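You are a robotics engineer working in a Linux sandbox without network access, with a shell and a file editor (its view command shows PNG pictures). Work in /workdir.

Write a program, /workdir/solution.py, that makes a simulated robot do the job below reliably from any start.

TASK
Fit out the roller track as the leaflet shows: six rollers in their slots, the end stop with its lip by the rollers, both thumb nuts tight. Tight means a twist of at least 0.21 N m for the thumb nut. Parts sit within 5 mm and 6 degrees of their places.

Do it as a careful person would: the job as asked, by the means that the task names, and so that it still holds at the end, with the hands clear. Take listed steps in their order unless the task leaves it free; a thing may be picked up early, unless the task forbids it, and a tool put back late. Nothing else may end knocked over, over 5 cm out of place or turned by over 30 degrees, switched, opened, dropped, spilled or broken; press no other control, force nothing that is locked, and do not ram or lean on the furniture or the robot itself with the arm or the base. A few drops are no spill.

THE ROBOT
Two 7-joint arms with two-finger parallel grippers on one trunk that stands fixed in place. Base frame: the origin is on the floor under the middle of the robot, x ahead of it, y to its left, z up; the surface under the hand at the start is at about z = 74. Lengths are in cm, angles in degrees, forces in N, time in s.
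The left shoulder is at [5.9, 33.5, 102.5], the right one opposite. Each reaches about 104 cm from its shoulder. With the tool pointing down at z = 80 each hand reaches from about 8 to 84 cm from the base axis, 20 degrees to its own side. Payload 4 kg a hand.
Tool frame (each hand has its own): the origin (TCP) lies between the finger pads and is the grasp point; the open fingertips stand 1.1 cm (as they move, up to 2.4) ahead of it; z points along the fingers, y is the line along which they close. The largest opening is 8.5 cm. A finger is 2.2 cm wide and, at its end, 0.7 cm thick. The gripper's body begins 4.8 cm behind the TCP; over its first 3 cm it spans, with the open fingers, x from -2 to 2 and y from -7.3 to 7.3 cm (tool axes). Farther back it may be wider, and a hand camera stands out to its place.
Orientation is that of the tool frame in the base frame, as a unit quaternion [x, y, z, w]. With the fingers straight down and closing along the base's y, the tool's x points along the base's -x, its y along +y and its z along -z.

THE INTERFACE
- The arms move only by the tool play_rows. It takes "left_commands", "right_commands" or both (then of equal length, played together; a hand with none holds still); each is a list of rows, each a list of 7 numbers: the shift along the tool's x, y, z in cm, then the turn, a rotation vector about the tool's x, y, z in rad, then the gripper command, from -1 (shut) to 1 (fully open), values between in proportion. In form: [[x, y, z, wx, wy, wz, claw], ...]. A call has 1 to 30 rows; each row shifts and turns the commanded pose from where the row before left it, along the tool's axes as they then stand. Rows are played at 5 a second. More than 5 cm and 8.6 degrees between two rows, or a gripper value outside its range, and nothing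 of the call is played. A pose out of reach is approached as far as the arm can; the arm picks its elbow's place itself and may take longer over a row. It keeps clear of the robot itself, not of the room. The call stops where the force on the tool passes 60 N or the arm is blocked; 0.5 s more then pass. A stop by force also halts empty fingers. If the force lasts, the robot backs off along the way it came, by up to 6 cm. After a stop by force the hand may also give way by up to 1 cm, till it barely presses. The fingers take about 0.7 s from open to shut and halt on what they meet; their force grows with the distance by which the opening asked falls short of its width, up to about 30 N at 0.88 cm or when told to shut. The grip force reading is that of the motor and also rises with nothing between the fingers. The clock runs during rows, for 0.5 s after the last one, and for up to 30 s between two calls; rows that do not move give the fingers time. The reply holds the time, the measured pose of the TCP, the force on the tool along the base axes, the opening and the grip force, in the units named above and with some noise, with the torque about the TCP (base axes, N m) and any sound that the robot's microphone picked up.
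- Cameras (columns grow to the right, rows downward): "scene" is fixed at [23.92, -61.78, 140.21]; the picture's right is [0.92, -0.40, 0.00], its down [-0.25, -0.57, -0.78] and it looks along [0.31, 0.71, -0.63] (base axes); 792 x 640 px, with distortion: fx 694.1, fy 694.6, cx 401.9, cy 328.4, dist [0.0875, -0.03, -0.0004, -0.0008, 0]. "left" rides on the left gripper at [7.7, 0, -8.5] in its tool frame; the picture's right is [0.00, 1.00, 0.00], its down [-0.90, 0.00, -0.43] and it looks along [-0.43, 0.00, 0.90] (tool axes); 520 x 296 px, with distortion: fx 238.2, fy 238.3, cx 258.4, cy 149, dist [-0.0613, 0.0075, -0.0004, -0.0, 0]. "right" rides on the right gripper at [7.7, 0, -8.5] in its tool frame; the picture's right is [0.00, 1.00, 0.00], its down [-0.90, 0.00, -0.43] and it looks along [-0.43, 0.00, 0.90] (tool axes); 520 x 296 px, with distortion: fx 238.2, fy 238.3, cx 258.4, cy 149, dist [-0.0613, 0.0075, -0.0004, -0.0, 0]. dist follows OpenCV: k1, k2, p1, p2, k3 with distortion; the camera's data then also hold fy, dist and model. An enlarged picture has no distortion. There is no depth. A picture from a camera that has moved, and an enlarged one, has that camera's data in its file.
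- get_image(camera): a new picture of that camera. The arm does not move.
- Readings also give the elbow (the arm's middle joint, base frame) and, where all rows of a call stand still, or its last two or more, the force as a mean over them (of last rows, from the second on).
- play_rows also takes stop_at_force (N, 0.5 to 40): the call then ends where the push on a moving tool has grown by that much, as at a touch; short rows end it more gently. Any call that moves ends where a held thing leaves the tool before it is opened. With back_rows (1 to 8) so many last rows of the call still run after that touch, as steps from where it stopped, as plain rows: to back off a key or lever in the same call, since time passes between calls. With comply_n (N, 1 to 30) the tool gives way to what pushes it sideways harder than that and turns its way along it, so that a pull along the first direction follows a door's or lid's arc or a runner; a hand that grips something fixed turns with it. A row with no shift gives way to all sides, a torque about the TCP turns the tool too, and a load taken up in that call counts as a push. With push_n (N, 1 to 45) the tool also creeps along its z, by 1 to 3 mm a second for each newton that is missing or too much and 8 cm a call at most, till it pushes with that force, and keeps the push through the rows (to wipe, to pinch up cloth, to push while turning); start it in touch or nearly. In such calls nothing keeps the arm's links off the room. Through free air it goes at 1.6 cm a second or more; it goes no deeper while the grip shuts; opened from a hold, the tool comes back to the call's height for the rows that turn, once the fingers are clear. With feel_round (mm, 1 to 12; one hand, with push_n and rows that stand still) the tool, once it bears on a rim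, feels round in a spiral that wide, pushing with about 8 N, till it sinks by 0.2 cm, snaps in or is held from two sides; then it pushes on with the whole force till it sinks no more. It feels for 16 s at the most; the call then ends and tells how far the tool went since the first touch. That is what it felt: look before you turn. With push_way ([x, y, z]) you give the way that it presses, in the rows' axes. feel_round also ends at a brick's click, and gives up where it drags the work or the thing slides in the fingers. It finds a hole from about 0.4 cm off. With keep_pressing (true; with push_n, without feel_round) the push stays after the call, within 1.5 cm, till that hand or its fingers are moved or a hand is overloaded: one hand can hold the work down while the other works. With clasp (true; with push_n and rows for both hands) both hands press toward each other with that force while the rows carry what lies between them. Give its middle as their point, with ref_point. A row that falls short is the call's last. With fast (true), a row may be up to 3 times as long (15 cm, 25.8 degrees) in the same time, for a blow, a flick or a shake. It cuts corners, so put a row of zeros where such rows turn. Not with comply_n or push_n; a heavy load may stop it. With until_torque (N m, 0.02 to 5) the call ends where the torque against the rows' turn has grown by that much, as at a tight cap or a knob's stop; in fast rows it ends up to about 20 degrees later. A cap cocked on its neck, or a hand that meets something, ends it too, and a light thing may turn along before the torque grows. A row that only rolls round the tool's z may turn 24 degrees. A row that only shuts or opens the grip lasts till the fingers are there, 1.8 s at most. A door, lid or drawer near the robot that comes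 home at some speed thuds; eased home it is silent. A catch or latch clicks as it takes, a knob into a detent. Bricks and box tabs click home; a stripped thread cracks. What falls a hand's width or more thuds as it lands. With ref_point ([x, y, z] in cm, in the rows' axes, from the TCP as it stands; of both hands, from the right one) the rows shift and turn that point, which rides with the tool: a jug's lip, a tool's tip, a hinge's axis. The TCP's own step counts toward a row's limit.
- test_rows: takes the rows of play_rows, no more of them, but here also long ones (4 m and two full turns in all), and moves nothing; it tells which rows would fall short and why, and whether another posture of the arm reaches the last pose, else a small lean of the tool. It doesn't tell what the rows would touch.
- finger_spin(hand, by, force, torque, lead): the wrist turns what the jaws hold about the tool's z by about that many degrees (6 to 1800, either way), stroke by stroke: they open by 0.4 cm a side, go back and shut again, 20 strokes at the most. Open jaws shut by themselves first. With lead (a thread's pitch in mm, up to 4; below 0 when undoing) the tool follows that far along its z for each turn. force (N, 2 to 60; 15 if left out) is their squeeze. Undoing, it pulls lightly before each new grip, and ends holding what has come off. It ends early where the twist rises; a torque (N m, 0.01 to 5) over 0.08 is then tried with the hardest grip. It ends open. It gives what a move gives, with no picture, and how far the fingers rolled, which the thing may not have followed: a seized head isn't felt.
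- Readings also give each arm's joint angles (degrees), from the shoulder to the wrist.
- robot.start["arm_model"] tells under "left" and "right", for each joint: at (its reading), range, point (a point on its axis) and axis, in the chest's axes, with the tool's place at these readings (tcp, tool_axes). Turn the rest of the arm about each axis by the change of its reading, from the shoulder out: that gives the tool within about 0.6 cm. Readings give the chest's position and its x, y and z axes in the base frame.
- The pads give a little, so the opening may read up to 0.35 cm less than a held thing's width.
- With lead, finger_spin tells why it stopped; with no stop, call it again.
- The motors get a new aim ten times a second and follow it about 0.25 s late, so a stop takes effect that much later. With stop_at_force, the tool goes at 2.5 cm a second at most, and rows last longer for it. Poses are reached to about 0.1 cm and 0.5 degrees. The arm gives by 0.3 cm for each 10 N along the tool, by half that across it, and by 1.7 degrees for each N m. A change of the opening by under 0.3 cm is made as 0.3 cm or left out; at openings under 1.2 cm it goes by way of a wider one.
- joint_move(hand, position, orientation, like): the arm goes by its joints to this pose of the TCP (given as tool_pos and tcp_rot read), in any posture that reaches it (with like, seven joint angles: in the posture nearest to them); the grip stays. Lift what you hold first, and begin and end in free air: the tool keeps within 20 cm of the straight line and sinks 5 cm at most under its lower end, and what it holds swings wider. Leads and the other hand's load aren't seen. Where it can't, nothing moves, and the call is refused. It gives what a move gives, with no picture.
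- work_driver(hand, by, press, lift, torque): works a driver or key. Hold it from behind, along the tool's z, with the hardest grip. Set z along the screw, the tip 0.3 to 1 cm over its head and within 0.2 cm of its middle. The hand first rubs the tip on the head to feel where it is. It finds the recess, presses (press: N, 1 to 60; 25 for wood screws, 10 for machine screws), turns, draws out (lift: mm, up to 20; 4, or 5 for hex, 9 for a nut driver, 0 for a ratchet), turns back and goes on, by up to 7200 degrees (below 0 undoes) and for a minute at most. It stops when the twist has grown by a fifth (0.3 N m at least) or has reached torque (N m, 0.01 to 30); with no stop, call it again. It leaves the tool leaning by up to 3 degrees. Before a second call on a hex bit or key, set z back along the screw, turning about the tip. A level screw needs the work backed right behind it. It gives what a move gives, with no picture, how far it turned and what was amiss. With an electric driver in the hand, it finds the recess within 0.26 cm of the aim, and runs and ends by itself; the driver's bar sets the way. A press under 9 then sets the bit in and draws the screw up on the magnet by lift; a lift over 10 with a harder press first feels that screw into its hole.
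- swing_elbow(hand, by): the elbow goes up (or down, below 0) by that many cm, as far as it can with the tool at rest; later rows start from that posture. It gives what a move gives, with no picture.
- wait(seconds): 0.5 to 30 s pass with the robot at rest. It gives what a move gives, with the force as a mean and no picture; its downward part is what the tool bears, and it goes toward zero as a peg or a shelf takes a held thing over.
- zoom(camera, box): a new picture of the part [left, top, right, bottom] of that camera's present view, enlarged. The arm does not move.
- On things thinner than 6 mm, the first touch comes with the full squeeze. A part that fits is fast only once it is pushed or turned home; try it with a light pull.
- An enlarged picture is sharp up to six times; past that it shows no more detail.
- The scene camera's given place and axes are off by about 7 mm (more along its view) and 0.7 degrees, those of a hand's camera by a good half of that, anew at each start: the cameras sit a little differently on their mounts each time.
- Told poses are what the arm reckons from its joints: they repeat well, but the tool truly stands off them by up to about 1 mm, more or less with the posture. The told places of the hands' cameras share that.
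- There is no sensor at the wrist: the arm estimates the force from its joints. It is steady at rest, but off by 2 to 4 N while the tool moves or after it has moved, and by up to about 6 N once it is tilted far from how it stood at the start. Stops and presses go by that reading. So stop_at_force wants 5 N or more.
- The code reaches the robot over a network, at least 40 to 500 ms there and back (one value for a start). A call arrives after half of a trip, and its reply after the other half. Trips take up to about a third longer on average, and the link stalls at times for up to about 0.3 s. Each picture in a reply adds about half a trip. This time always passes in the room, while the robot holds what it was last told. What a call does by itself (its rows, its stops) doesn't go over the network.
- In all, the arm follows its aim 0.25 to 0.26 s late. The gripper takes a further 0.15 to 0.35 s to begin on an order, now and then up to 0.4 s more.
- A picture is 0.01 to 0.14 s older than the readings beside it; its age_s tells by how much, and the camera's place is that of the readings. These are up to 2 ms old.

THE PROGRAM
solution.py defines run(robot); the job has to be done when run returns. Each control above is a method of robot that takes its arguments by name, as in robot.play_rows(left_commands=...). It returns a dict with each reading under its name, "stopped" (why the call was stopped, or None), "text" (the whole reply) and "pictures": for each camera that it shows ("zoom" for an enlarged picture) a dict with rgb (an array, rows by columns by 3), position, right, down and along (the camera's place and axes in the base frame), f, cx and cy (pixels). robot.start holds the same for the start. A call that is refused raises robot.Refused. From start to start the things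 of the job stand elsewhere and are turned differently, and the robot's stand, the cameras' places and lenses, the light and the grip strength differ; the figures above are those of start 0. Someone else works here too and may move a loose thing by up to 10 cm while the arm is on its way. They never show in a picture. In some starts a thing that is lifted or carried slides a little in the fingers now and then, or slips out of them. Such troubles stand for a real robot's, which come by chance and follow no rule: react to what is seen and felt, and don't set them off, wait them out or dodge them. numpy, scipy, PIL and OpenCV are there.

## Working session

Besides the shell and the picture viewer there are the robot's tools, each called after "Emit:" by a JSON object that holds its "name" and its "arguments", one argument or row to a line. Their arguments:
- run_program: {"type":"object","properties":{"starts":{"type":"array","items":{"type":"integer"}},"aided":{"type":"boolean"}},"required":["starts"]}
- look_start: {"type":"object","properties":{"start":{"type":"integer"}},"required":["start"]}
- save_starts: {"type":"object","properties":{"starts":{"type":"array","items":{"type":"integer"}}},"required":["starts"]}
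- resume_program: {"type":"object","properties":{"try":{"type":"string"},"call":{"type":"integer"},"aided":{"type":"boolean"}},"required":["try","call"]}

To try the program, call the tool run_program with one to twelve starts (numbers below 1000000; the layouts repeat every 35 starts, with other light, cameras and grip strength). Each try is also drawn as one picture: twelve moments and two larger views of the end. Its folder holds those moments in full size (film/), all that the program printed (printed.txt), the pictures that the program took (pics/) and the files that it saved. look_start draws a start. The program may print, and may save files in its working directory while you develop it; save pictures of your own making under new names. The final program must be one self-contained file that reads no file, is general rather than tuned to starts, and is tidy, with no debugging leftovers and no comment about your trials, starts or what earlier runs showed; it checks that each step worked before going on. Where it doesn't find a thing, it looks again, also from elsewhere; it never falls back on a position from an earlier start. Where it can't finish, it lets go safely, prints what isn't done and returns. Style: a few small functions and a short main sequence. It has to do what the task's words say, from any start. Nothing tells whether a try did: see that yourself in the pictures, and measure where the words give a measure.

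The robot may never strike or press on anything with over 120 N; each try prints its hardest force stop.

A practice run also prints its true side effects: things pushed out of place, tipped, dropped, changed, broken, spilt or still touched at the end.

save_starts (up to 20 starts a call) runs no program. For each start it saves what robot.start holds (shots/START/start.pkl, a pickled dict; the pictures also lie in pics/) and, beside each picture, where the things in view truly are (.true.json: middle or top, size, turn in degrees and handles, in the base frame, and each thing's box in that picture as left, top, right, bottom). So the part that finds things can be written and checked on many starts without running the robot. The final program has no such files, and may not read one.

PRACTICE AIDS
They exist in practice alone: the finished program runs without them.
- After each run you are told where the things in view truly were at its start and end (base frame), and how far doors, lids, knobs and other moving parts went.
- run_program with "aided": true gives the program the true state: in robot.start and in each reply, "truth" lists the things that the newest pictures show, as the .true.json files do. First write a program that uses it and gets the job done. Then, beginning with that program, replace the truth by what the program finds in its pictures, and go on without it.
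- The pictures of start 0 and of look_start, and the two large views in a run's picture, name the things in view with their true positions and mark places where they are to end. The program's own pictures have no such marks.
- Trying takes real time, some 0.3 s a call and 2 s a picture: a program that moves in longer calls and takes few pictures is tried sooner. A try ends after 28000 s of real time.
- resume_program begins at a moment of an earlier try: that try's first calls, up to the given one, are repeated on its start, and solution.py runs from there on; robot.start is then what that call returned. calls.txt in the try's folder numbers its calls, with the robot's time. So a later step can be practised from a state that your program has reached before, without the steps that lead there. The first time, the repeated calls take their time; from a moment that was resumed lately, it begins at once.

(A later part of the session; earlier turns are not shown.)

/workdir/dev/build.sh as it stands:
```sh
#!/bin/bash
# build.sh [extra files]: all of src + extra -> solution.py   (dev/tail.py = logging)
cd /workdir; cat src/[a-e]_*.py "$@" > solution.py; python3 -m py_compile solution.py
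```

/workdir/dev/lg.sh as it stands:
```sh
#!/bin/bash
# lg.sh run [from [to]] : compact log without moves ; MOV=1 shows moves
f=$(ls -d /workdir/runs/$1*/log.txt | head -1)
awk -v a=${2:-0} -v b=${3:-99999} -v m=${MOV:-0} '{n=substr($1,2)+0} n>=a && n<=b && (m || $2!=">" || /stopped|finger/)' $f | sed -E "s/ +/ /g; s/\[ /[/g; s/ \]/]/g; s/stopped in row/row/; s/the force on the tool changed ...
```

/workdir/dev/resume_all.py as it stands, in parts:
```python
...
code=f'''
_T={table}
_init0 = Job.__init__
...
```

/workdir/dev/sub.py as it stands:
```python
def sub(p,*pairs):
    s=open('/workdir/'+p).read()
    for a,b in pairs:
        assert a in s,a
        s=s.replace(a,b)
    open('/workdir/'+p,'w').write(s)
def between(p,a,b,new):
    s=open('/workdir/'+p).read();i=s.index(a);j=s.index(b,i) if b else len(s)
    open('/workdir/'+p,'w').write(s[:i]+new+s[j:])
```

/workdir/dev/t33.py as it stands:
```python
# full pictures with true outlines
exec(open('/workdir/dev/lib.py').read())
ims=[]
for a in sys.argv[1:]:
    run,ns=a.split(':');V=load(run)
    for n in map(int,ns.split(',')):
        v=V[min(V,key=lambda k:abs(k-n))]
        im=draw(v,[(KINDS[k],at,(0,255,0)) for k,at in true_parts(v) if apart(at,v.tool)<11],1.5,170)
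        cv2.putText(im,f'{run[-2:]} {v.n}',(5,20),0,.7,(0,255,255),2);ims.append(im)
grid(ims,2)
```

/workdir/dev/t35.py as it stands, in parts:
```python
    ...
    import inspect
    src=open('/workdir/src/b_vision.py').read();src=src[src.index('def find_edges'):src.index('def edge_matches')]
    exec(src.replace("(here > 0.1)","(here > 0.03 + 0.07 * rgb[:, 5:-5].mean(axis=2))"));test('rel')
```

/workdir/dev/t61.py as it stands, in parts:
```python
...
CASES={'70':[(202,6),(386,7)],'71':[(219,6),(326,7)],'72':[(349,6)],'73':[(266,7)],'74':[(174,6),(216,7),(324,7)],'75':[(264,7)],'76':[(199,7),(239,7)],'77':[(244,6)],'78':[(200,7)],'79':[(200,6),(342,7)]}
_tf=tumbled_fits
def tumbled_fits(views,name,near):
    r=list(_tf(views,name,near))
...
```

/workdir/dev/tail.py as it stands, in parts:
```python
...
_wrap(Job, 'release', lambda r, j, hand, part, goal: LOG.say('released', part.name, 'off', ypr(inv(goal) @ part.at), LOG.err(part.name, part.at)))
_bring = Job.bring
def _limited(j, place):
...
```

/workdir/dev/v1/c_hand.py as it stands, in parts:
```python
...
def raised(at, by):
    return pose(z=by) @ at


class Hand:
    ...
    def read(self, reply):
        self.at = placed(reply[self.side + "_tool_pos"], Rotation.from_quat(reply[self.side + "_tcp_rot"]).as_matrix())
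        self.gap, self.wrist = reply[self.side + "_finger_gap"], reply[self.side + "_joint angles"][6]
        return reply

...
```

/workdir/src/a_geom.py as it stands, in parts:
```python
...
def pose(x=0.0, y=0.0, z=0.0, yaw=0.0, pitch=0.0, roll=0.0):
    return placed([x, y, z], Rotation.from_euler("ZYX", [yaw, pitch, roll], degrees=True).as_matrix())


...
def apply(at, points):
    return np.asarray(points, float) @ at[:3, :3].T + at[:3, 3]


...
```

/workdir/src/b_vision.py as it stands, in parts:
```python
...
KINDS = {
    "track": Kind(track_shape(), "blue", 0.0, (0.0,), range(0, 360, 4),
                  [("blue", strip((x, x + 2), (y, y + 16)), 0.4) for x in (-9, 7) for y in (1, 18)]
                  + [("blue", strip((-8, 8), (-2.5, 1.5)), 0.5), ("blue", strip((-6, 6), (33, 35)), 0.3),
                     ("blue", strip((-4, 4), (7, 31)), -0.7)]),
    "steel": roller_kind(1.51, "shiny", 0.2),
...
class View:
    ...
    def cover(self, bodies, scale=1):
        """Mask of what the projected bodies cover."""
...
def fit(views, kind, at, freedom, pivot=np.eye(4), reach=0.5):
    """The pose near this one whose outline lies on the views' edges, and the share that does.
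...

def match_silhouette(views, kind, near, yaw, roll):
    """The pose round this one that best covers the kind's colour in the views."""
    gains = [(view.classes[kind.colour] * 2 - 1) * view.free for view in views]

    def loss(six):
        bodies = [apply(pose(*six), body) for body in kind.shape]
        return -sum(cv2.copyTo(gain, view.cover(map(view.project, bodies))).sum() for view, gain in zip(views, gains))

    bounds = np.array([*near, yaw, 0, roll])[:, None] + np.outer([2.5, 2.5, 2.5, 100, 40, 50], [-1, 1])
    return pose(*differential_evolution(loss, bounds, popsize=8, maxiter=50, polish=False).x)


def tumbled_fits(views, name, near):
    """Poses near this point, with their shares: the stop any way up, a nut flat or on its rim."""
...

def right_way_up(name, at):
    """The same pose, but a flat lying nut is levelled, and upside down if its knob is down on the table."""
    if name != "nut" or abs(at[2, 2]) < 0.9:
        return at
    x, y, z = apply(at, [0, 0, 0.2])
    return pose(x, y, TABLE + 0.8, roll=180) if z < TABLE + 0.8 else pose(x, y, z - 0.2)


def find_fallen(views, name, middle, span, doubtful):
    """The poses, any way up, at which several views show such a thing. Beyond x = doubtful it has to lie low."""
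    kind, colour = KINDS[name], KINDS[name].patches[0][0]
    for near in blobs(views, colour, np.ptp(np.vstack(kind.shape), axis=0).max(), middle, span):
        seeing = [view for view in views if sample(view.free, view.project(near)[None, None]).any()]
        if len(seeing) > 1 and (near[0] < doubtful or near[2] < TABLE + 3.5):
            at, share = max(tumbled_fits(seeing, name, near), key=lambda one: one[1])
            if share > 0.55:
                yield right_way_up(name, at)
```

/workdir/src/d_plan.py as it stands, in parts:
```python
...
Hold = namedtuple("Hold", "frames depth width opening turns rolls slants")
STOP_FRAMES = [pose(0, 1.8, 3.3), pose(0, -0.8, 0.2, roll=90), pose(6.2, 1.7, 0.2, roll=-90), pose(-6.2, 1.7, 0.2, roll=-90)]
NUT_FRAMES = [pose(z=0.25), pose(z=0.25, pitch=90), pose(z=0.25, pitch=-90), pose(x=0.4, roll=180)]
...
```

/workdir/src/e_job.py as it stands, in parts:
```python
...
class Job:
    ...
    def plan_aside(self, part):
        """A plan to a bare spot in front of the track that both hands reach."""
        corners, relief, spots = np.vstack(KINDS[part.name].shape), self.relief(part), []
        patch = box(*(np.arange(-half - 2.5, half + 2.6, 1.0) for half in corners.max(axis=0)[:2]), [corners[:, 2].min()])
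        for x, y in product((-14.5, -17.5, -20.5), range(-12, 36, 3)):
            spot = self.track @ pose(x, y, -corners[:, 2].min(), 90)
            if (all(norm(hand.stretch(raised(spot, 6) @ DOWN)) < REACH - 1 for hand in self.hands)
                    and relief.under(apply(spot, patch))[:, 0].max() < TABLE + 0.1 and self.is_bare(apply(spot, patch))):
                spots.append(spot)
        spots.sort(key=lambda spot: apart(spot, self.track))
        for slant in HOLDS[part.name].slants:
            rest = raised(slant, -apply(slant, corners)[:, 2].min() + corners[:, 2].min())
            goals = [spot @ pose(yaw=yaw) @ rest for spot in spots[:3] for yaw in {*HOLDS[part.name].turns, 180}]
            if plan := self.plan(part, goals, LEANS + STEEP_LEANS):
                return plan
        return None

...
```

```bash
cd /workdir; for r in 028 029; do W=200 dev/lg.sh $r | grep -v "survey track"; done
```

```text
[24] loose stop [71.2 1.3 77.1 64.7 19.9] nut [76.1 -10.2 74.9 . .] nut [75. -2.1 74.8 . .]
[24] PLAN stop right final cost 17.2 take [70. 3. 81. -115. 11. -6.] give [60. -7. 83. 180. 0 -32.]
[27] measure stop [71.18 1.36 77.11 65.17 19.9 -.81] sh .82 [.82 .82] ERR [.01 .05 -.04] .2 true [71.5, 2.1, 79.5] tilt 19
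[29] measure stop [71.16 1.38 77.05 65.11 19.98 -.67] sh .95 [.95 .95] ERR [0 .06 -.1] .1 true [71.5, 2.1, 79.5] tilt 19
[31] gripping stop gap .41 ERR [. .06 -.07] .1 true [71.5, 2.1, 79.5] tilt 19
[33] sight stop slip [.05 .01 -.03 .07 .06 -.02] goal [-.02 -.1 . .04] miss [.07 .11 5.07 .04] sh [.96 .96 .96 .87] ERR [.08 .05 -.03] -.0 true [60.0, -8.8, 86.6] tilt 1
[35] sight stop slip [.01 . -.03 .11 .14 -.02] goal [-.05 -.1 . .04] miss [.03 . 2.05 -.04] sh [.89 .88 .89 .69] ERR [.11 .05 -.05] .1 true [59.9, -8.9, 83.6] tilt 1
[38] sight stop slip [. 0 -.01 -.05 -.12 .01] goal [-.02 -.09 . .04] miss [-.03 . -.08 .44] sh [.94 .95 .94 .53] ERR [.1 .05 -.08] .1 true [59.9, -8.9, 81.5] tilt 0
[41] measure stop [59.96 -8.86 79. .12 .03 .1] sh .97 [.97 .97] ERR [.07 .04 .] .1 true [59.9, -8.9, 81.5] tilt 0
[41] released stop off [-.07 -.11 . .17 .03 .1] ERR [.07 .04 .] .1 true [59.9, -8.9, 81.5] tilt 0
[41] END cpu 68
[24] loose stop [75.3 20.7 76. -87.7 -.1] nut [75.5 -1.2 75. . .] nut [72.2 -9.9 74.8 . .]
[24] PLAN stop left aside cost 15.7 take [75. 21. 78. 92. 0 .] give [46. -6. 78. 90. . .]
[28] measure stop [75.24 20.88 75.88 -87.57 -2.8 -90.15] sh .85 [.84 .85] ERR [.04 .19 -.13] -19.6 true [77.7, 20.8, 76.0] tilt 90
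[30] measure stop [75.2 20.9 75.92 -87.53 -.73 -89.84] sh .59 [.59 .59] ERR [0 .21 -.07] -19.5 true [77.7, 20.8, 76.0] tilt 90
[32] gripping stop gap .4 ERR [.03 .19 -.14] -19.5 true [77.7, 20.8, 76.0] tilt 90
[34] sight stop slip [.05 -.02 -.08 .17 -.02 .09] goal [-.08 .03 . .01] miss [.16 -10.8 .14 .04] sh [.75 .75 .75 .74] ERR [.04 .06 -.11] 75.0 true [48.1, -6.0, 86.9] tilt 90
[35] SETBACK in sight the part has slipped out
[35] SETBACK in set_down the part has slipped out
[62] loose stop [75.3 20.6 76.2 -87.9 -.3] nut [75.5 -1.2 74.9 . .] nut [72.1 -9.9 74.9 . .]
[62] PLAN stop left aside cost 15.8 take [76. 21. 78. 92. 0 1.] give [46. -6. 78. 90. . .]
[66] measure stop [75.34 20.77 75.72 -87.77 -1.59 -90.21] sh .81 [.81 .8] ERR [.03 .16 -.28] .2 true [77.8, 20.7, 76.0] tilt 90
[68] measure stop [75.31 20.81 75.84 -87.82 -.77 -89.65] sh .65 [.64 .65] ERR [. .2 -.15] .2 true [77.8, 20.7, 76.0] tilt 90
[70] gripping stop gap .4 ERR [.01 .17 -.19] .2 true [77.8, 20.7, 76.0] tilt 90
[71] > play_r l 18 t=624.5 [74.43 20.82 88.56 91.94 -.88 -.58] gap .0 F [-.6, -.4, -.9] Tz .19 q7 66.3 {'stopped': 'row 5 (left hand): the held thing left the tool; the commanded pose is now the measu
[71] SETBACK in travel the hand was stopped on its way
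[71] SETBACK in set_down the hand was stopped on its way
[95] loose stop [74.6 20.5 76.1 -88. .2] nut [75.5 -1.2 74.9 . .] nut [72.1 -9.9 74.9 . .]
[95] PLAN stop left aside cost 16.4 take [75. 21. 78. 92. . -.] give [46. -6. 78. 90. . .]
[99] measure stop [74.58 20.69 75.87 -88.04 -2.6 -89.77] sh .85 [.85 .85] ERR [.08 .18 -.12] -.0 true [77.0, 20.6, 76.0] tilt 90
[101] measure stop [74.56 20.7 75.8 -88.1 -1.66 -89.54] sh .63 [.63 .59] ERR [.05 .18 -.18] -.1 true [77.0, 20.6, 76.0] tilt 90
[103] gripping stop gap .4 ERR [.08 .19 -.24] -.1 true [77.0, 20.6, 76.0] tilt 90
[105] sight stop slip [.18 -.01 -.02 .1 . .06] goal [-.08 -.01 . .02] miss [.12 -10.74 -.05 .46] sh [.73 .73 .68 .77] ERR [.05 .05 -.05] -84.4 true [47.9, -6.0, 86.8] tilt 90
[106] SETBACK in sight the part has slipped out
[106] SETBACK in set_down the part has slipped out
[133] loose stop [74.7 20.4 76.1 -88.1 -.3] nut [75.5 -1.2 75. . .] nut [72.2 -9.9 74.8 . .]
[133] PLAN stop left aside cost 16.8 take [75. 20. 78. -88. 0 -.] give [45. -6. 78. 90. . .]
[137] measure stop [74.68 20.31 76.03 -88.05 1.79 -90.04] sh .83 [.82 .83] ERR [.08 -.11 .03] -.0 true [77.1, 20.5, 76.0] tilt 90
[139] measure stop [74.66 20.34 76.05 -88.04 1.41 -90.22] sh .80 [.8 .8] ERR [.06 -.08 .04] -.0 true [77.1, 20.5, 76.0] tilt 90
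[141] gripping stop gap .4 ERR [.06 -.08 .07] -.0 true [77.1, 20.5, 76.0] tilt 90
[143] sight stop slip [.01 0 .07 .14 -.29 .06] goal [-.07 . . .01] miss [-.08 -10.84 -.08 -.] sh [.72 .72 .72 .79] ERR [-.02 .02 .04] -88.0 true [43.1, -5.9, 86.8] tilt 90
[145] sight stop slip [0 . .06 .19 -.35 .07] goal [-.06 0 . -.01] miss [.01 -1.02 .02 .03] sh [.67 .68 .68 .58] ERR [-.01 .01 .01] -81.0 true [43.0, -5.8, 77.0] tilt 90
[148] sight stop slip [-.03 .01 .05 .28 -.34 .06] goal [-.07 -.01 . -.01] miss [-.11 0 -.07 .12] sh [.62 .64 .68 .59] ERR [-.03 .08 .01] 1.9 true [43.1, -6.0, 76.0] tilt 90
[150] released stop off [-.12 0 . .47 .13 .11] ERR [-.03 .08 .01] 1.9 true [43.1, -6.0, 76.0] tilt 90
[174] loose stop [45.6 -6. 76.1 90.1 -.] nut [75.5 -1.3 74.8 . .] nut [72.1 -9.9 75. . .]
[174] PLAN stop left aside cost 11.9 take [45. -6. 78. 90. . -.] give [45. 15. 78. 90. . .]
[178] measure stop [45.61 -5.81 76.09 89.95 4.49 -90.47] sh .83 [.79 .83] ERR [.01 .19 .07] -.0 true [43.1, -6.0, 76.0] tilt 90
[180] measure stop [45.61 -5.88 76.12 89.88 .75 -90.62] sh .54 [.54 .53] ERR [.01 .13 .09] -.1 true [43.1, -6.0, 76.0] tilt 90
[182] gripping stop gap .4 ERR [.01 .08 .15] -.1 true [43.1, -6.0, 76.0] tilt 90
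[184] sight stop slip [.09 -.01 .11 .21 -.11 .07] goal [-.04 -.07 . -.04] miss [.03 -10.67 -.04 .35] sh [.72 .72 .72 .98] ERR [.07 -.03 .14] 65.6 true [43.0, 15.2, 86.5] tilt 90
[186] sight stop slip [. -.01 .09 .26 -.16 .07] goal [-.09 0 . -.03] miss [-.04 -1. -.02 .09] sh [.7 .71 .7 .8] ERR [0 .06 .1] -84.1 true [43.0, 15.1, 76.9] tilt 90
[191] > play_r l 6 {saf: 7} t=979.4 [45.27 15.19 77.89 90.16 .57 .08] gap .4 F [.0, -1.7, 2.7] Tz .22 q7 18.1 {'stopped': "row 6 (left hand): F was asked; the commanded pose now lies on the row's line
[192] sight stop slip [-.02 -.01 .1 .32 -.26 .08] goal [-.06 0 . -.02] miss [.04 -.15 .03 .15] sh [.66 .62 .65 .91] ERR [-.02 .04 .15] 12.8 true [43.0, 15.2, 76.0] tilt 90
[194] released stop off [.04 -.15 .09 -.82 .18 .] ERR [-.02 .04 .15] 12.8 true [43.0, 15.2, 76.0] tilt 90
[218] loose stop [45.5 15.2 76. 90.1 .4] nut [75.5 -1.2 75. . .] nut [72.1 -9.9 74.8 . .]
[218] PLAN stop left aside cost 12.5 take [45. 15. 78. 90. -4. -1.] give [45. -9. 78. 90. -4. -.]
[222] measure stop [45.52 15.33 76.13 89.98 3.15 -90.67] sh .80 [.78 .8] ERR [.02 .13 .1] -.0 true [43.0, 15.2, 76.0] tilt 90
[224] measure stop [45.51 15.27 76.21 90.02 1.7 -90.95] sh .49 [.49 .49] ERR [.01 .06 .17] .0 true [43.0, 15.2, 76.0] tilt 90
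[226] gripping stop gap .4 ERR [.03 .03 .27] .0 true [43.0, 15.2, 76.0] tilt 90
[228] sight stop slip [0 .01 .43 -.1 .04 -.02] goal [-.03 .05 . .01] miss [-.07 -10.22 -.06 -.41] sh [.55 .55 .77 .77] ERR [. .05 -.1] -47.6 true [43.1, -8.9, 86.3] tilt 90
[230] sight stop slip [-.04 .02 .39 .01 .01 -.03] goal [-.05 -.01 . -.03] miss [.08 -1. .04 .17] sh [.63 .72 .73 .89] ERR [-.02 .07 -.1] 75.8 true [43.0, -8.8, 77.1] tilt 90
[234] sight stop slip [. -.01 .11 .26 -.2 .09] goal [-.05 .02 . -.02] miss [-.06 -.21 -.06 .] sh [.62 .62 .61 .88] ERR [-.01 .05 .19] -43.0 true [43.1, -8.9, 76.0] tilt 90
[236] released stop off [-.04 -.21 -.01 .01 .02 -.42] ERR [-.01 .05 .19] -43.0 true [43.1, -8.9, 76.0] tilt 90
[260] loose stop [45.6 -8.9 76.1 90.2 -.1] nut [75.5 -1.3 74.9 . .] nut [72.1 -10.1 74.8 . .]
[260] PLAN stop left aside cost 12.1 take [45. -9. 78. 90. . -.] give [42. 12. 78. 90. . .]
[264] measure stop [45.61 -8.79 76.04 90.04 2.99 -90.21] sh .82 [.8 .82] ERR [.01 .11 .03] .0 true [43.1, -8.9, 76.0] tilt 90
[266] measure stop [45.58 -8.87 76.12 89.9 -.7 -90.49] sh .61 [.58 .61] ERR [-.02 .04 .1] -.1 true [43.1, -8.9, 76.0] tilt 90
[268] gripping stop gap .4 ERR [.01 .01 .19] -.1 true [43.1, -8.9, 76.0] tilt 90
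[269] > play_r l 13 t=1209.3 [45.26 -7.67 88.43 89.84 .81 -.65] gap .0 F [-.1, -2.3, 1.0] Tz .16 q7 14.1 {'stopped': 'row 5 (left hand): the held thing left the tool; the commanded pose is now the mea
[269] SETBACK in travel the hand was stopped on its way
[269] SETBACK in set_down the hand was stopped on its way
[293] loose stop [46.2 -8.7 76. 91.2 -.6] nut [75.5 -1.2 74.9 . .] nut [72.1 -10. 74.9 . .]
[293] PLAN stop left aside cost 13.0 take [46. -9. 78. 91. 1. .] give [40. 15. 78. -90. 0 -.]
[297] measure stop [46.16 -8.44 75.96 90.94 3.35 -90.2] sh .82 [.76 .82] ERR [-.04 .22 -.05] -.1 true [43.7, -8.7, 76.0] tilt 90
[299] measure stop [46.21 -8.58 76.1 90.88 .65 -90.51] sh .48 [.48 .47] ERR [.01 .08 .07] -.1 true [43.7, -8.7, 76.0] tilt 90
[301] gripping stop gap .4 ERR [-.01 .09 .06] .0 true [43.7, -8.7, 76.0] tilt 90
[302] > play_r l 30 t=1307.2 [45.57 -7.18 88.53 101.28 -.65 -.8] gap .0 F [-.1, -1.6, .4] Tz .21 q7 4.0 {'stopped': 'row 6 (left hand): the held thing left the tool; the commanded pose is now the meas
[302] SETBACK in travel the hand was stopped on its way
[302] SETBACK in set_down the hand was stopped on its way
[326] loose stop [46.2 -8.6 76. 92.9 -.1] nut [75.5 -1.2 74.9 . .] nut [72.1 -10.1 74.8 . .]
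[326] PLAN stop right aside cost 12.3 take [46. -9. 78. -87. . .] give [45. 9. 78. -90. 0 -.]
[329] measure stop [46.16 -8.66 75.88 92.97 -1.88 -89.58] sh .81 [.8 .81] ERR [.07 -.09 -.1] 2.0 true [43.6, -8.7, 76.0] tilt 90
[331] measure stop [46.16 -8.66 75.94 93.06 -1.39 -89.86] sh .76 [.76 .76] ERR [.07 -.09 -.06] 2.1 true [43.6, -8.7, 76.0] tilt 90
[333] gripping stop gap .4 ERR [.07 -.08 -.02] 2.0 true [43.6, -8.7, 76.0] tilt 90
[335] sight stop slip [0 -.01 -.01 -.07 -.19 -.01] goal [-.02 .01 . .09] miss [. -10.89 .08 -.13] sh [.71 .71 .71 .73] ERR [-.03 0 -.] -79.8 true [43.0, 9.2, 86.9] tilt 90
[337] sight stop slip [-.01 -.01 -.01 -.09 -.22 -.02] goal [-.02 -.02 . .04] miss [.02 -.96 -.05 -.19] sh [.71 .71 .71 1.] ERR [-.01 -.02 -.03] -83.8 true [43.1, 9.2, 77.0] tilt 90
[342] sight stop slip [-.07 -.02 -.02 -.12 -.17 -.03] goal [-.01 .04 . .04] miss [-.13 .02 .01 -.22] sh [.7 .69 .66 1.] ERR [.05 -.11 -.01] -1.7 true [43.0, 9.2, 76.0] tilt 90
[344] released stop off [-.1 .02 .02 -.56 -.26 .22] ERR [.05 -.11 -.01] -1.7 true [43.0, 9.2, 76.0] tilt 90
[369] loose stop [45.5 9.2 75.9 90.3 .5] nut [75.5 -1.2 74.9 . .] nut [72.1 -9.9 74.8 . .]
[369] PLAN stop right aside cost 12.5 take [45. 9. 78. -90. 0 .] give [45. -15. 78. -90. 0 -.]
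[372] measure stop [45.56 9.17 75.93 90.41 -.68 -89.67] sh .84 [.84 .84] ERR [.06 -.05 -.06] .4 true [43.0, 9.2, 76.0] tilt 90
[374] measure stop [45.58 9.1 75.91 90.41 -1.59 -89.85] sh .69 [.68 .69] ERR [.08 -.12 -.08] .4 true [43.0, 9.2, 76.0] tilt 90
[376] gripping stop gap .4 ERR [.08 -.1 -.01] .4 true [43.0, 9.2, 76.0] tilt 90
[378] sight stop slip [.04 -.01 .03 -.08 -.28 -.04] goal [-.01 .06 . .02] miss [-.12 -10.73 -.05 -.04] sh [.72 .72 .72 .91] ERR [.02 -.07 .03] -89.9 true [43.1, -14.8, 86.7] tilt 90
[380] sight stop slip [.01 -.01 .02 -.14 -.32 -.05] goal [.05 .07 . .04] miss [.01 -1.01 .05 -.08] sh [.72 .71 .72 .98] ERR [.07 -.04 .] 89.1 true [43.0, -14.7, 77.0] tilt 90
[385] > play_r r 6 {saf: 7} t=1540.3 [45.44 -14.71 77.65 -90.49 1.22 .08] gap .4 F [-.7, -.1, 1.2] Tz .2 q7 5.2 {'stopped': "row 6 (right hand): F was asked; the commanded pose now lies on the row's l
[386] sight stop slip [. -.02 -.01 -.17 -.24 -.03] goal [.02 .05 . .04] miss [.07 -.02 -.02 .37] sh [.72 .71 .72 .99] ERR [.02 -.07 .02] 1.7 true [43.1, -14.6, 76.0] tilt 90
[388] released stop off [.12 -.02 -.05 -.98 .33 .04] ERR [.02 -.07 .02] 1.7 true [43.1, -14.6, 76.0] tilt 90
[413] loose stop [45.6 -13.8 76. -90.4 .] nut [75.4 -1.2 75. . .] nut [72. -10.1 74.8 . .]
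[413] PLAN stop right final cost 22.4 take [42. -14. 78. 90. 0 -50.] give [60. -7. 83. -180. 0 .]
[416] measure stop [45.62 -14.6 76.01 -90.41 -.19 90.07] sh .75 [.75 .75] ERR [.02 .01 .01] -.4 true [43.1, -14.6, 76.0] tilt 90
[417] SETBACK in pick the fingers met something
[447] loose stop [45.6 -14.6 75.9 89.5 -.8] nut [75.4 -1.3 75. . .] nut [72.1 -9.9 74.8 . .]
[447] Traceback (most recent call last):
 File "solution.py", line 1087, in run
 _run(LOG)
 ~~~~^^^^^
 File "solution.py", line 1013, in run
 for place in STEPS[len(job.fitted):][:1]: job.fit_part(place)
 ~~~~~~~~~~~~^^^^^^^
 File "solution.py", line 978, in fit_part
 if self.bring(place):
 ~~~~~~~~~~^^^^^^^
 File "solution.py", line 1068, in _limited
 if j.setbacks >= 6: raise RuntimeError('too many setbacks')
 ^^^^^^^^^^^^^^^^^^^^^^^^^^^^^^^^^^^^^^^
RuntimeError: too many setbacks

[447] END cpu 373
```

```bash
cd /workdir; MOV=1 W=190 dev/lg.sh 029 30 40 | grep ">"; MOV=1 W=190 dev/lg.sh 029 68 72 | grep ">"; MOV=1 W=190 dev/lg.sh 029 102 110 | grep ">"; python3 dev/t33.py 029:30,34,145,413
```

```text
[31] > play_r l 4 {saf: 10} t=499.0 [75.51 20.82 77.43 92.27 -.24 .08] gap 2.83 F [-.6, -.2, .7] Tz .29 q7 64.7 
[32] > play_r l 2 t=500.8 [75.51 20.85 77.47 92.27 -.24 .08] gap .4 F [-1.0, .2, 1.0] Tz .22 q7 64.7 
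[33] > play_r l 18 t=505.3 [45.82 -5.89 88.36 90.16 .08 .24] gap .4 F [-.4, -.3, -.9] Tz .13 q7 16.5 
[35] > play_r l 12 t=509.2 [45.58 -6.19 80.2 90.16 -.89 -2.84] gap 1.52 F [-11.0, 2.7, 27.1] Tz .23 q7 9.6 
[36] > play_r l 18 t=514.0 [75.89 21.35 81.96 92.35 .68 2.53] gap .4 F [-.8, -.5, -.7] Tz .16 q7 72.8 
[37] > play_r l 13 {saf: 12} t=517.5 [75.49 20.9 77.47 92.27 -.41 .4] gap .4 F [-.8, .1, .9] Tz .09 q7 65.5 
[38] > play_r l 2 t=518.9 [75.51 20.9 77.47 92.27 -.33 .16] gap 1.6 F [-.9, -.8, 1.5] Tz .23 q7 64.9 
[39] > play_r l 9 t=521.6 [75.06 20.89 88.62 92.27 -.33 .16] gap 1.6 F [-.4, -.6, .3] Tz .25 q7 68.9 
[40] > play_r l 2 t=523.7 [75.04 20.89 88.57 92.27 -.33 .16] gap 8.52 F [-.3, -.3, .3] Tz .26 q7 68.9 
[69] > play_r l 4 {saf: 10} t=620.5 [75.57 20.85 77.47 92.27 -1.2 -.59] gap 2.76 F [-.9, -.8, 2.0] Tz .17 q7 64.3 
[70] > play_r l 2 t=622.7 [75.55 20.8 77.46 91.94 -.88 -.58] gap .4 F [-.3, -.9, 1.2] Tz .14 q7 64.5 
[71] > play_r l 18 t=624.5 [74.43 20.82 88.56 91.94 -.88 -.58] gap .0 F [-.6, -.4, -.9] Tz .19 q7 66.3 {'stopped': 'row 5 (left hand): the held thing left the tool; the commanded pose is now
[72] > play_r l 2 t=626.1 [74.45 20.82 88.58 91.94 -.88 -.58] gap 1.2 F [-1.0, -.7, -1.2] Tz .19 q7 66.5 
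[102] > play_r l 4 {saf: 10} t=714.6 [74.78 20.7 77.34 92.27 -1.77 -.68] gap 2.79 F [-.9, -.6, .1] Tz .14 q7 62.4 
[103] > play_r l 2 t=716.4 [74.77 20.7 77.34 92.11 -1.77 -.68] gap .4 F [-.8, -.6, .4] Tz .14 q7 62.4 
[104] > play_r l 18 t=720.8 [45.63 -5.76 88.36 89.68 .4 -.08] gap .4 F [.6, .0, -1.1] Tz .16 q7 16.2 
[106] > play_r l 12 t=724.6 [45.42 -6.04 80.09 90.24 -.64 -2.6] gap 1.6 F [-12.4, 3.7, 26.3] Tz .39 q7 9.0 
[107] > play_r l 18 t=729.1 [75.22 21.13 81.75 92.11 -1.25 1.84] gap .4 F [-.1, -.6, -.5] Tz .14 q7 68.5 
[108] > play_r l 13 {saf: 12} t=732.5 [74.77 20.66 77.55 92.27 -1.12 -.67] gap .4 F [.7, -1.1, 5.0] Tz .3 q7 62.2 
[109] > play_r l 2 t=734.4 [74.76 20.66 77.54 92.27 -1.12 -.67] gap 1.6 F [.8, -.9, 1.9] Tz .28 q7 62.2 
[110] > play_r l 9 t=737.0 [74.75 20.79 88.31 92.27 -1.77 -.52] gap 1.6 F [1.0, -1.1, -1.5] Tz .19 q7 66.8 
```

View /workdir/dev/a.png

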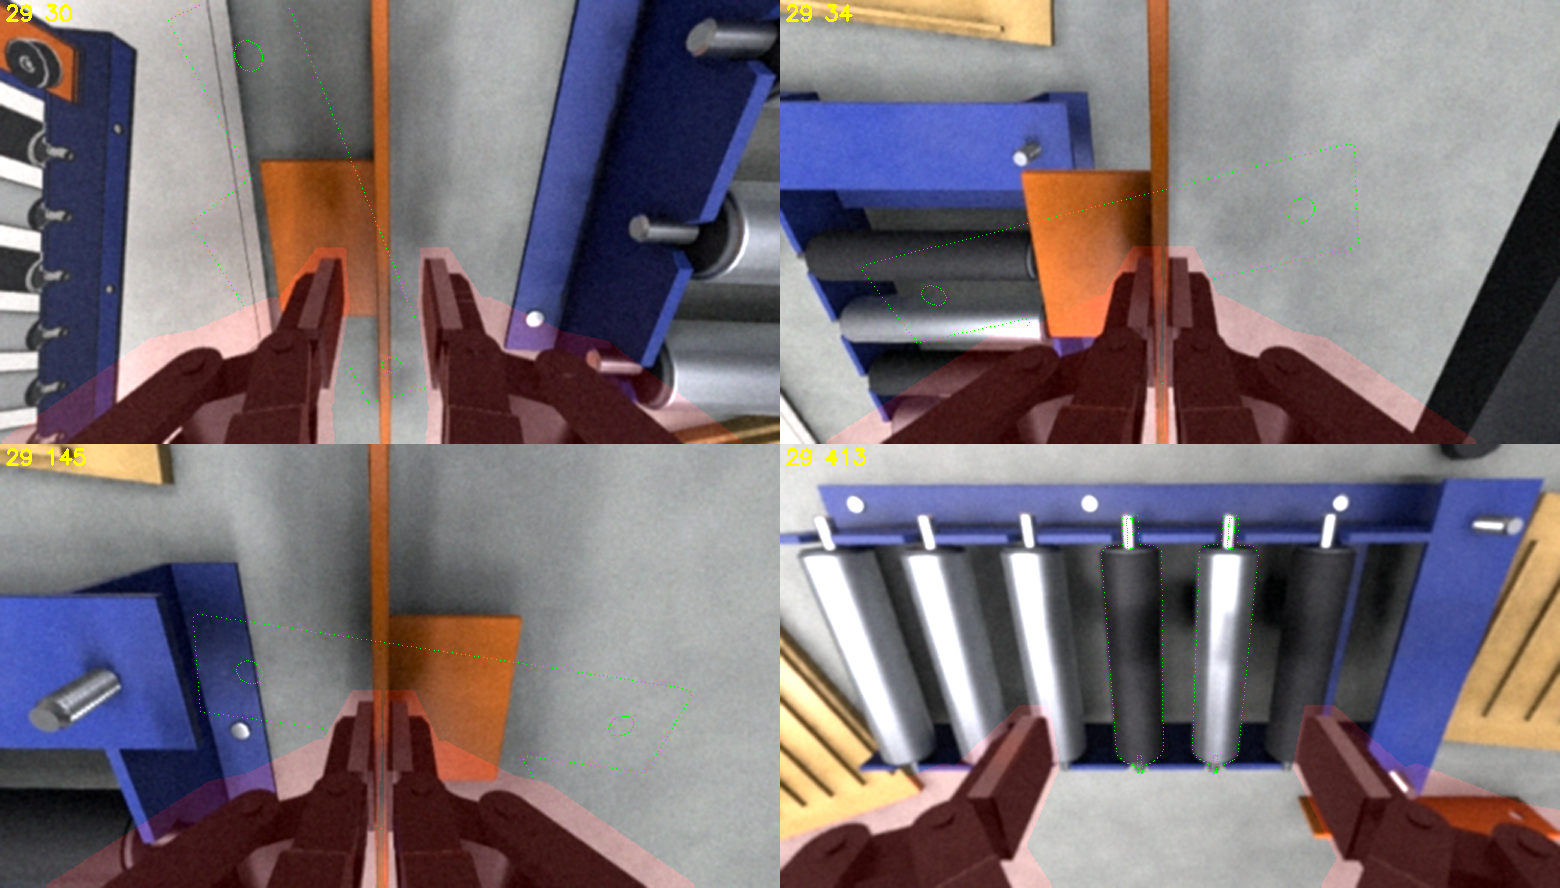

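```bash
cd /workdir; python3 - <<'E'
exec(open('/workdir/dev/sub.py').read())
sub('src/d_plan.py',("pose(0, -0.8, 0.2, roll=90)","pose(0, -1.8, 0.2, roll=90)"))
sub('src/e_job.py',("""            rest = raised(slant, -apply(slant, corners)[:, 2].min() + corners[:, 2].min())
""","""            low, high = np.sort(apply(slant, corners), axis=0)[[0, -1]]
            rest = pose(*(low + high)[:2] / -2, -low[2]) @ slant
"""),("""for half in corners.max(axis=0)[:2]), [corners[:, 2].min()])""","""for half in corners.max(axis=0)[:2]), [0])"""),
("self.track @ pose(x, y, -corners[:, 2].min(), 90)","self.track @ pose(x, y, 0, 90)"))
between('src/b_vision.py','def match_silhouette','def right_way_up','''def fit_fallen_stop(views, near):
    """The pose near this point, any way up, that best covers the orange in the views; and how surely (0 to 1)."""
    gains = [(view.classes["orange"] * 2 - 1) * view.free for view in views]

    def loss(six):
        bodies = [apply(pose(*six), body) for body in KINDS["stop"].shape]
        return -sum(cv2.copyTo(gain, view.cover(map(view.project, bodies))).sum() for view, gain in zip(views, gains))

    spread = np.outer([2.5, 2.5, 2.5, 100, 40, 50], [-1, 1])
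    tries = [differential_evolution(loss, np.c_[[*near, yaw, 0, roll]] + spread, popsize=8, maxiter=50, polish=False).x
             for yaw, roll in product((0, 180), (0, 90, 180, 270))]
    return fit(views, KINDS["stop"], pose(*min(tries, key=loss)), [0.5, 0.5, 0.5, 5, 5, 5], reach=0.4)


def fit_fallen_nut(views, near):
    """The pose near this point, flat or on its rim, that fits the views best; and how surely (0 to 1)."""
    tries = []
    for yaw, roll in [(0, 0), *product(range(0, 360, 45), [90])]:
        at = fit(views, KINDS["nut"], pose(*near, yaw, 0, roll), [1, 1, 1, 0, 0, 0], reach=1.0)[0]
        tries.append(fit(views, KINDS["nut"], at, [0.3, 0.3, 0.3, 0, roll / 9, 0], reach=0.3))
    return max(tries, key=lambda one: one[1])


''')
sub('src/b_vision.py',("max(tumbled_fits(seeing, name, near), key=lambda one: one[1])","(fit_fallen_stop if name == \"stop\" else fit_fallen_nut)(seeing, near)"))
sub('dev/t61.py',("_tf=tumbled_fits\n","_tf=None\n"))
E
export OMP_NUM_THREADS=1 OPENBLAS_NUM_THREADS=1; (python3 dev/t61.py 70 71 72  > dev/o1.txt 2>&1 &) ; timeout 560 python3 dev/t61.py 74 77 79 > dev/o2.txt 2>&1; sleep 10; cat dev/o1.txt dev/o2.txt | grep -v "     nut"
```

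```text
70 202 stop true [15.2 18.   0.3] t128
     stop [ 13.2  17.6   1.7  96.8   0.2 128. ] mid [15.2 17.9  0.2]
     PLAN stop [13. 18.  2.] left aside cost 21.3 take [ 74.  15.  78.  97. -13.   4.] give [ 43.  19.  78.  86. -13. -39.] goal [-15.  21.   2.  90.   0.  50.] 33s 2s
70 386 nut true [-10.4   1.6   1. ] t172 [42.5 -5.2  1.5] t90
     PLAN nut [-10.   2.   1.] right final cost 19.4 take [ 49.  -7.  77. 165.  -2.  -9.] give [  67.   -9.   83. -165.    2.   -9.] goal [   8.    0.    7. -165.    0.    0.] 7s 1s
71 219 stop true [11.5 10.9  5.5] t19
     stop [11.2 10.1  3.1 64.8 19.8 -0.9] mid [11.5 10.9  5.5]
     PLAN stop [11. 10.  3.] right final cost 17.1 take [  70.    3.   81. -115.   11.   -6.] give [ 60.  -7.  83. 180.  -0. -32.] goal [ 0.  0.  5. -0.  0.  0.] 67s 0s
71 326 nut true [5.9 6.7 6.3] t176 [10.4  6.3  0.8] t0
     PLAN nut [6. 7. 6.] right aside cost 12.6 take [  66.   -2.   82. -150.   -0.    0.] give [  46.  -12.   77. -150.   -0.    0.] goal [ -14.   -3.    1. -150.    0.    0.] 7s 3s
72 349 stop true [11.2 11.4  5. ] t16
     stop [11.1 10.8  2.6 78.3 16.5 -0.3] mid [11.2 11.5  5. ]
     PLAN stop [11. 11.  3.] right aside cost 24.8 take [  69.    3.   81. -101.   31.   -7.] give [ 44.  -6.  79. -90.  48.   0.] goal [-14.   3.   0.  90.   0.   0.] 72s 2s
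74 174 stop true [17.6 29.6  2. ] t90
     stop [ 15.2  29.5   2.1 -87.6  -0.1 -90.3] mid [17.7 29.6  2.1]
     PLAN stop [15. 29.  2.] left aside cost 14.2 take [75. 21. 79. 92. -0.  0.] give [ 42.  -6.  77.  90.   0. -45.] goal [-16.   3.   1. -90.  -0. -45.] 25s 1s
74 216 nut true [15.3  7.5  0.8] t0 [ 7.4 -9.8  1.6] t0
     PLAN nut [  8. -10.   2.] right aside cost 12.1 take [  68.  -19.   78. -165.   -0.    0.] give [  46.  -12.   77. -150.   -0.    0.] goal [ -14.   -3.    1. -150.    0.    0.] 3s 2s
74 324 nut true [ 4.  -0.9  5.8] t0 [12.4 -5.3  0.8] t180
     PLAN nut [ 4. -1.  6.] right aside cost 12.5 take [ 64. -10.  82. 135.   0.   0.] give [  46.  -12.   77. -150.   -0.    0.] goal [ -14.   -3.    1. -150.    0.    0.] 5s 2s
77 244 stop true [11.5 10.5  5.9] t23
     stop [10.5 10.4  3.6 40.  19.6 13. ] mid [11.5 10.5  5.9]
     PLAN stop [10. 10.  4.] right final cost 15.5 take [  71.   -7.   82. -145.   12.    4.] give [  60.  -17.   83. -180.    0.  -24.] goal [ 0.  0.  5. -0.  0.  0.] 66s 1s
79 200 stop true [-0.6  4.   7.3] t84
     stop [ -0.8   1.5   7.   -3.5   0.2 -83.9] mid [-0.6  4.   7.2]
     PLAN stop [-1.  1.  7.] left aside cost 11.2 take [ 59.  -7.  84. 176.   6.  -0.] give [ 42.  12.  77.  90.  -0. -45.] goal [-16.  21.   1. -90.   0. -45.] 81s 2s
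79 342 nut true [ 1.8 -0.5  5.8] t0 [17.8  4.6  1.5] t90
     PLAN nut [18.  5.  2.] right aside cost 17.2 take [ 78.  -5.  77.  -7.  14. -10.] give [  45.   -9.   78. -150.    1.   -2.] goal [-14.   0.   2.  30.  80. 180.] 6s 5s
```

```bash
cd /workdir; sed -i 's/if j.setbacks >= 6: raise/if j.setbacks >= 4 or LOG.n > 260 + _LIMIT: raise/' dev/tail.py; sed -i 's/^_bring = Job.bring/_LIMIT = globals().get("_LIMIT", 2000)\n_bring = Job.bring/' dev/tail.py; sed -i 's/^_T={table}/_LIMIT=-100\n_T={table}/' dev/resume_all.py; python3 dev/resume_all.py 6 1
```

```text
(no output)
```

Emit:
{"name": "resume_program", "arguments": {
  "try": "024_start74",
  "call": 174,
  "aided": true
}}

```text
start 74: the program ran to its end; ended at 616 s after 77 calls; force stops 0; side effects: none; picture: runs/030_start74/film.png
truly, at the start (base frame, cm): steel roller middle [59.6, -22.6, 76.3], turned 84.0 degrees; steel roller middle [49.5, 43.0, 76.3], turned 111.0 degrees; steel roller middle [58.9, -28.7, 76.3], turned 84.0 degrees; rubber roller middle [51.7, 37.2, 76.3], turned 111.0 degrees; steel roller middle [54.0, 31.4, 76.3], turned 111.0 degrees; rubber roller middle [60.3, -16.4, 76.3], turned 84.0 degrees; end stop middle [74.3, 20.2, 76.5], turned -172.0 degrees; thumb nut middle [75.4, -1.3, 74.8], turned -92.0 degrees; thumb nut middle [72.0, -10.0, 74.8], turned -74.0 degrees; roller board middle [59.6, -22.6, 74.6], turned -96.0 degrees; tape hub middle [55.3, -40.6, 76.4], turned 90.0 degrees; hub board middle [60.0, -46.0, 74.6], turned -90.0 degrees; tape hub middle [64.7, -46.0, 76.4], turned 90.0 degrees; tape hub middle [55.3, -51.4, 76.4], turned 90.0 degrees; roller board middle [51.7, 37.2, 74.6], turned -69.0 degrees
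truly, at the end (base frame, cm): steel roller middle [60.1, 13.0, 78.0], turned 90.0 degrees; steel roller middle [60.0, 18.0, 78.0], turned 90.0 degrees; steel roller middle [60.0, 3.0, 78.0], turned 90.0 degrees; rubber roller middle [60.0, 8.0, 78.0], turned 90.0 degrees; steel roller middle [60.0, 23.0, 78.0], turned 90.0 degrees; rubber roller middle [60.0, -2.0, 78.0], turned 90.0 degrees; end stop middle [60.1, -8.8, 81.5], turned -90.0 degrees; thumb nut middle [75.4, -1.3, 74.8], turned -92.0 degrees; thumb nut middle [72.0, -10.0, 74.8], turned -74.0 degrees; roller board middle [59.6, -22.5, 74.6], turned -96.0 degrees; roller board middle [51.8, 37.2, 74.6], turned -69.0 degrees; address label middle [54.5, 62.5, 81.5], turned -90.0 degrees; tape hub middle [55.3, -40.6, 76.4], turned 90.0 degrees; label feeder middle [58.6, 62.5, 77.7], turned -90.0 degrees; roller track leaflet middle [90.3, 15.6, 87.3], turned -89.0 degrees; tape hub middle [64.7, -46.0, 76.4], turned 90.0 degrees
truly, parts that move: teal mailer right inner wall turns from 90 (shut) to 0 (open) degrees: 0 at the start, 0 to 0 on the way, 0 at the end; teal mailer right wall top turns from 90 (shut) to 0 (open) degrees: 0 at the start, 0 to 0 on the way, 0 at the end
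stop: the part has slipped out
```

Emit:
{"name": "resume_program", "arguments": {
  "try": "024_start70",
  "call": 202,
  "aided": true
}}

```text
start 70: the program ran to its end; ended at 807 s after 128 calls; force stops 0; side effects: none; picture: runs/031_start70/film.png
truly, at the start (base frame, cm): steel roller middle [55.2, -23.2, 76.3], turned 94.0 degrees; steel roller middle [60.2, 45.5, 76.3], turned 69.0 degrees; steel roller middle [55.6, -29.4, 76.3], turned 94.0 degrees; rubber roller middle [58.0, 39.7, 76.3], turned 69.0 degrees; steel roller middle [55.8, 33.9, 76.3], turned 69.0 degrees; rubber roller middle [54.8, -17.0, 76.3], turned 94.0 degrees; end stop middle [75.1, 16.8, 76.5], turned 13.0 degrees; thumb nut middle [58.0, 11.9, 74.8], turned -157.0 degrees; thumb nut middle [72.0, -16.2, 74.8], turned -47.0 degrees; roller board middle [55.2, -23.2, 74.6], turned -86.0 degrees; tape hub middle [55.3, -40.6, 76.4], turned 90.0 degrees; roller board middle [58.0, 39.7, 74.6], turned -111.0 degrees
truly, at the end (base frame, cm): steel roller middle [60.2, 13.0, 78.0], turned 90.0 degrees; steel roller middle [60.0, 18.0, 78.0], turned 90.0 degrees; steel roller middle [60.0, 3.0, 78.0], turned 90.0 degrees; rubber roller middle [60.0, 8.0, 78.0], turned 90.0 degrees; steel roller middle [60.1, 23.0, 78.0], turned 90.0 degrees; rubber roller middle [60.0, -2.0, 78.0], turned 90.0 degrees; end stop middle [60.0, -8.9, 81.5], turned -90.0 degrees; thumb nut middle [45.5, -2.8, 74.8], turned -173.0 degrees; thumb nut middle [72.0, -16.2, 74.8], turned -47.0 degrees; roller board middle [55.2, -23.2, 74.6], turned -86.0 degrees; address label middle [54.5, 62.5, 81.5], turned -90.0 degrees; roller board middle [58.0, 39.7, 74.6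], turned -111.0 degrees; tape hub middle [55.3, -40.6, 76.4], turned 90.0 degrees; label feeder middle [58.6, 62.5, 77.7], turned -90.0 degrees; roller track leaflet middle [91.5, 12.4, 87.3], turned -90.0 degrees; teal mailer right inner wall middle [37.3, 69.2, 74.1], turned to 0.0 degrees (shut 90.0, open 0.0)
truly, parts that move: teal mailer right inner wall turns from 90 (shut) to 0 (open) degrees: 0 at the start, 0 to 0 on the way, 0 at the end; teal mailer right wall top turns from 90 (shut) to 0 (open) degrees: 0 at the start, 0 to 0 on the way, 0 at the end; teal mailer right outer wall turns from 90 (shut) to 0 (open) degrees: -0 at the start, -0 to -0 on the way, -0 at the end
```

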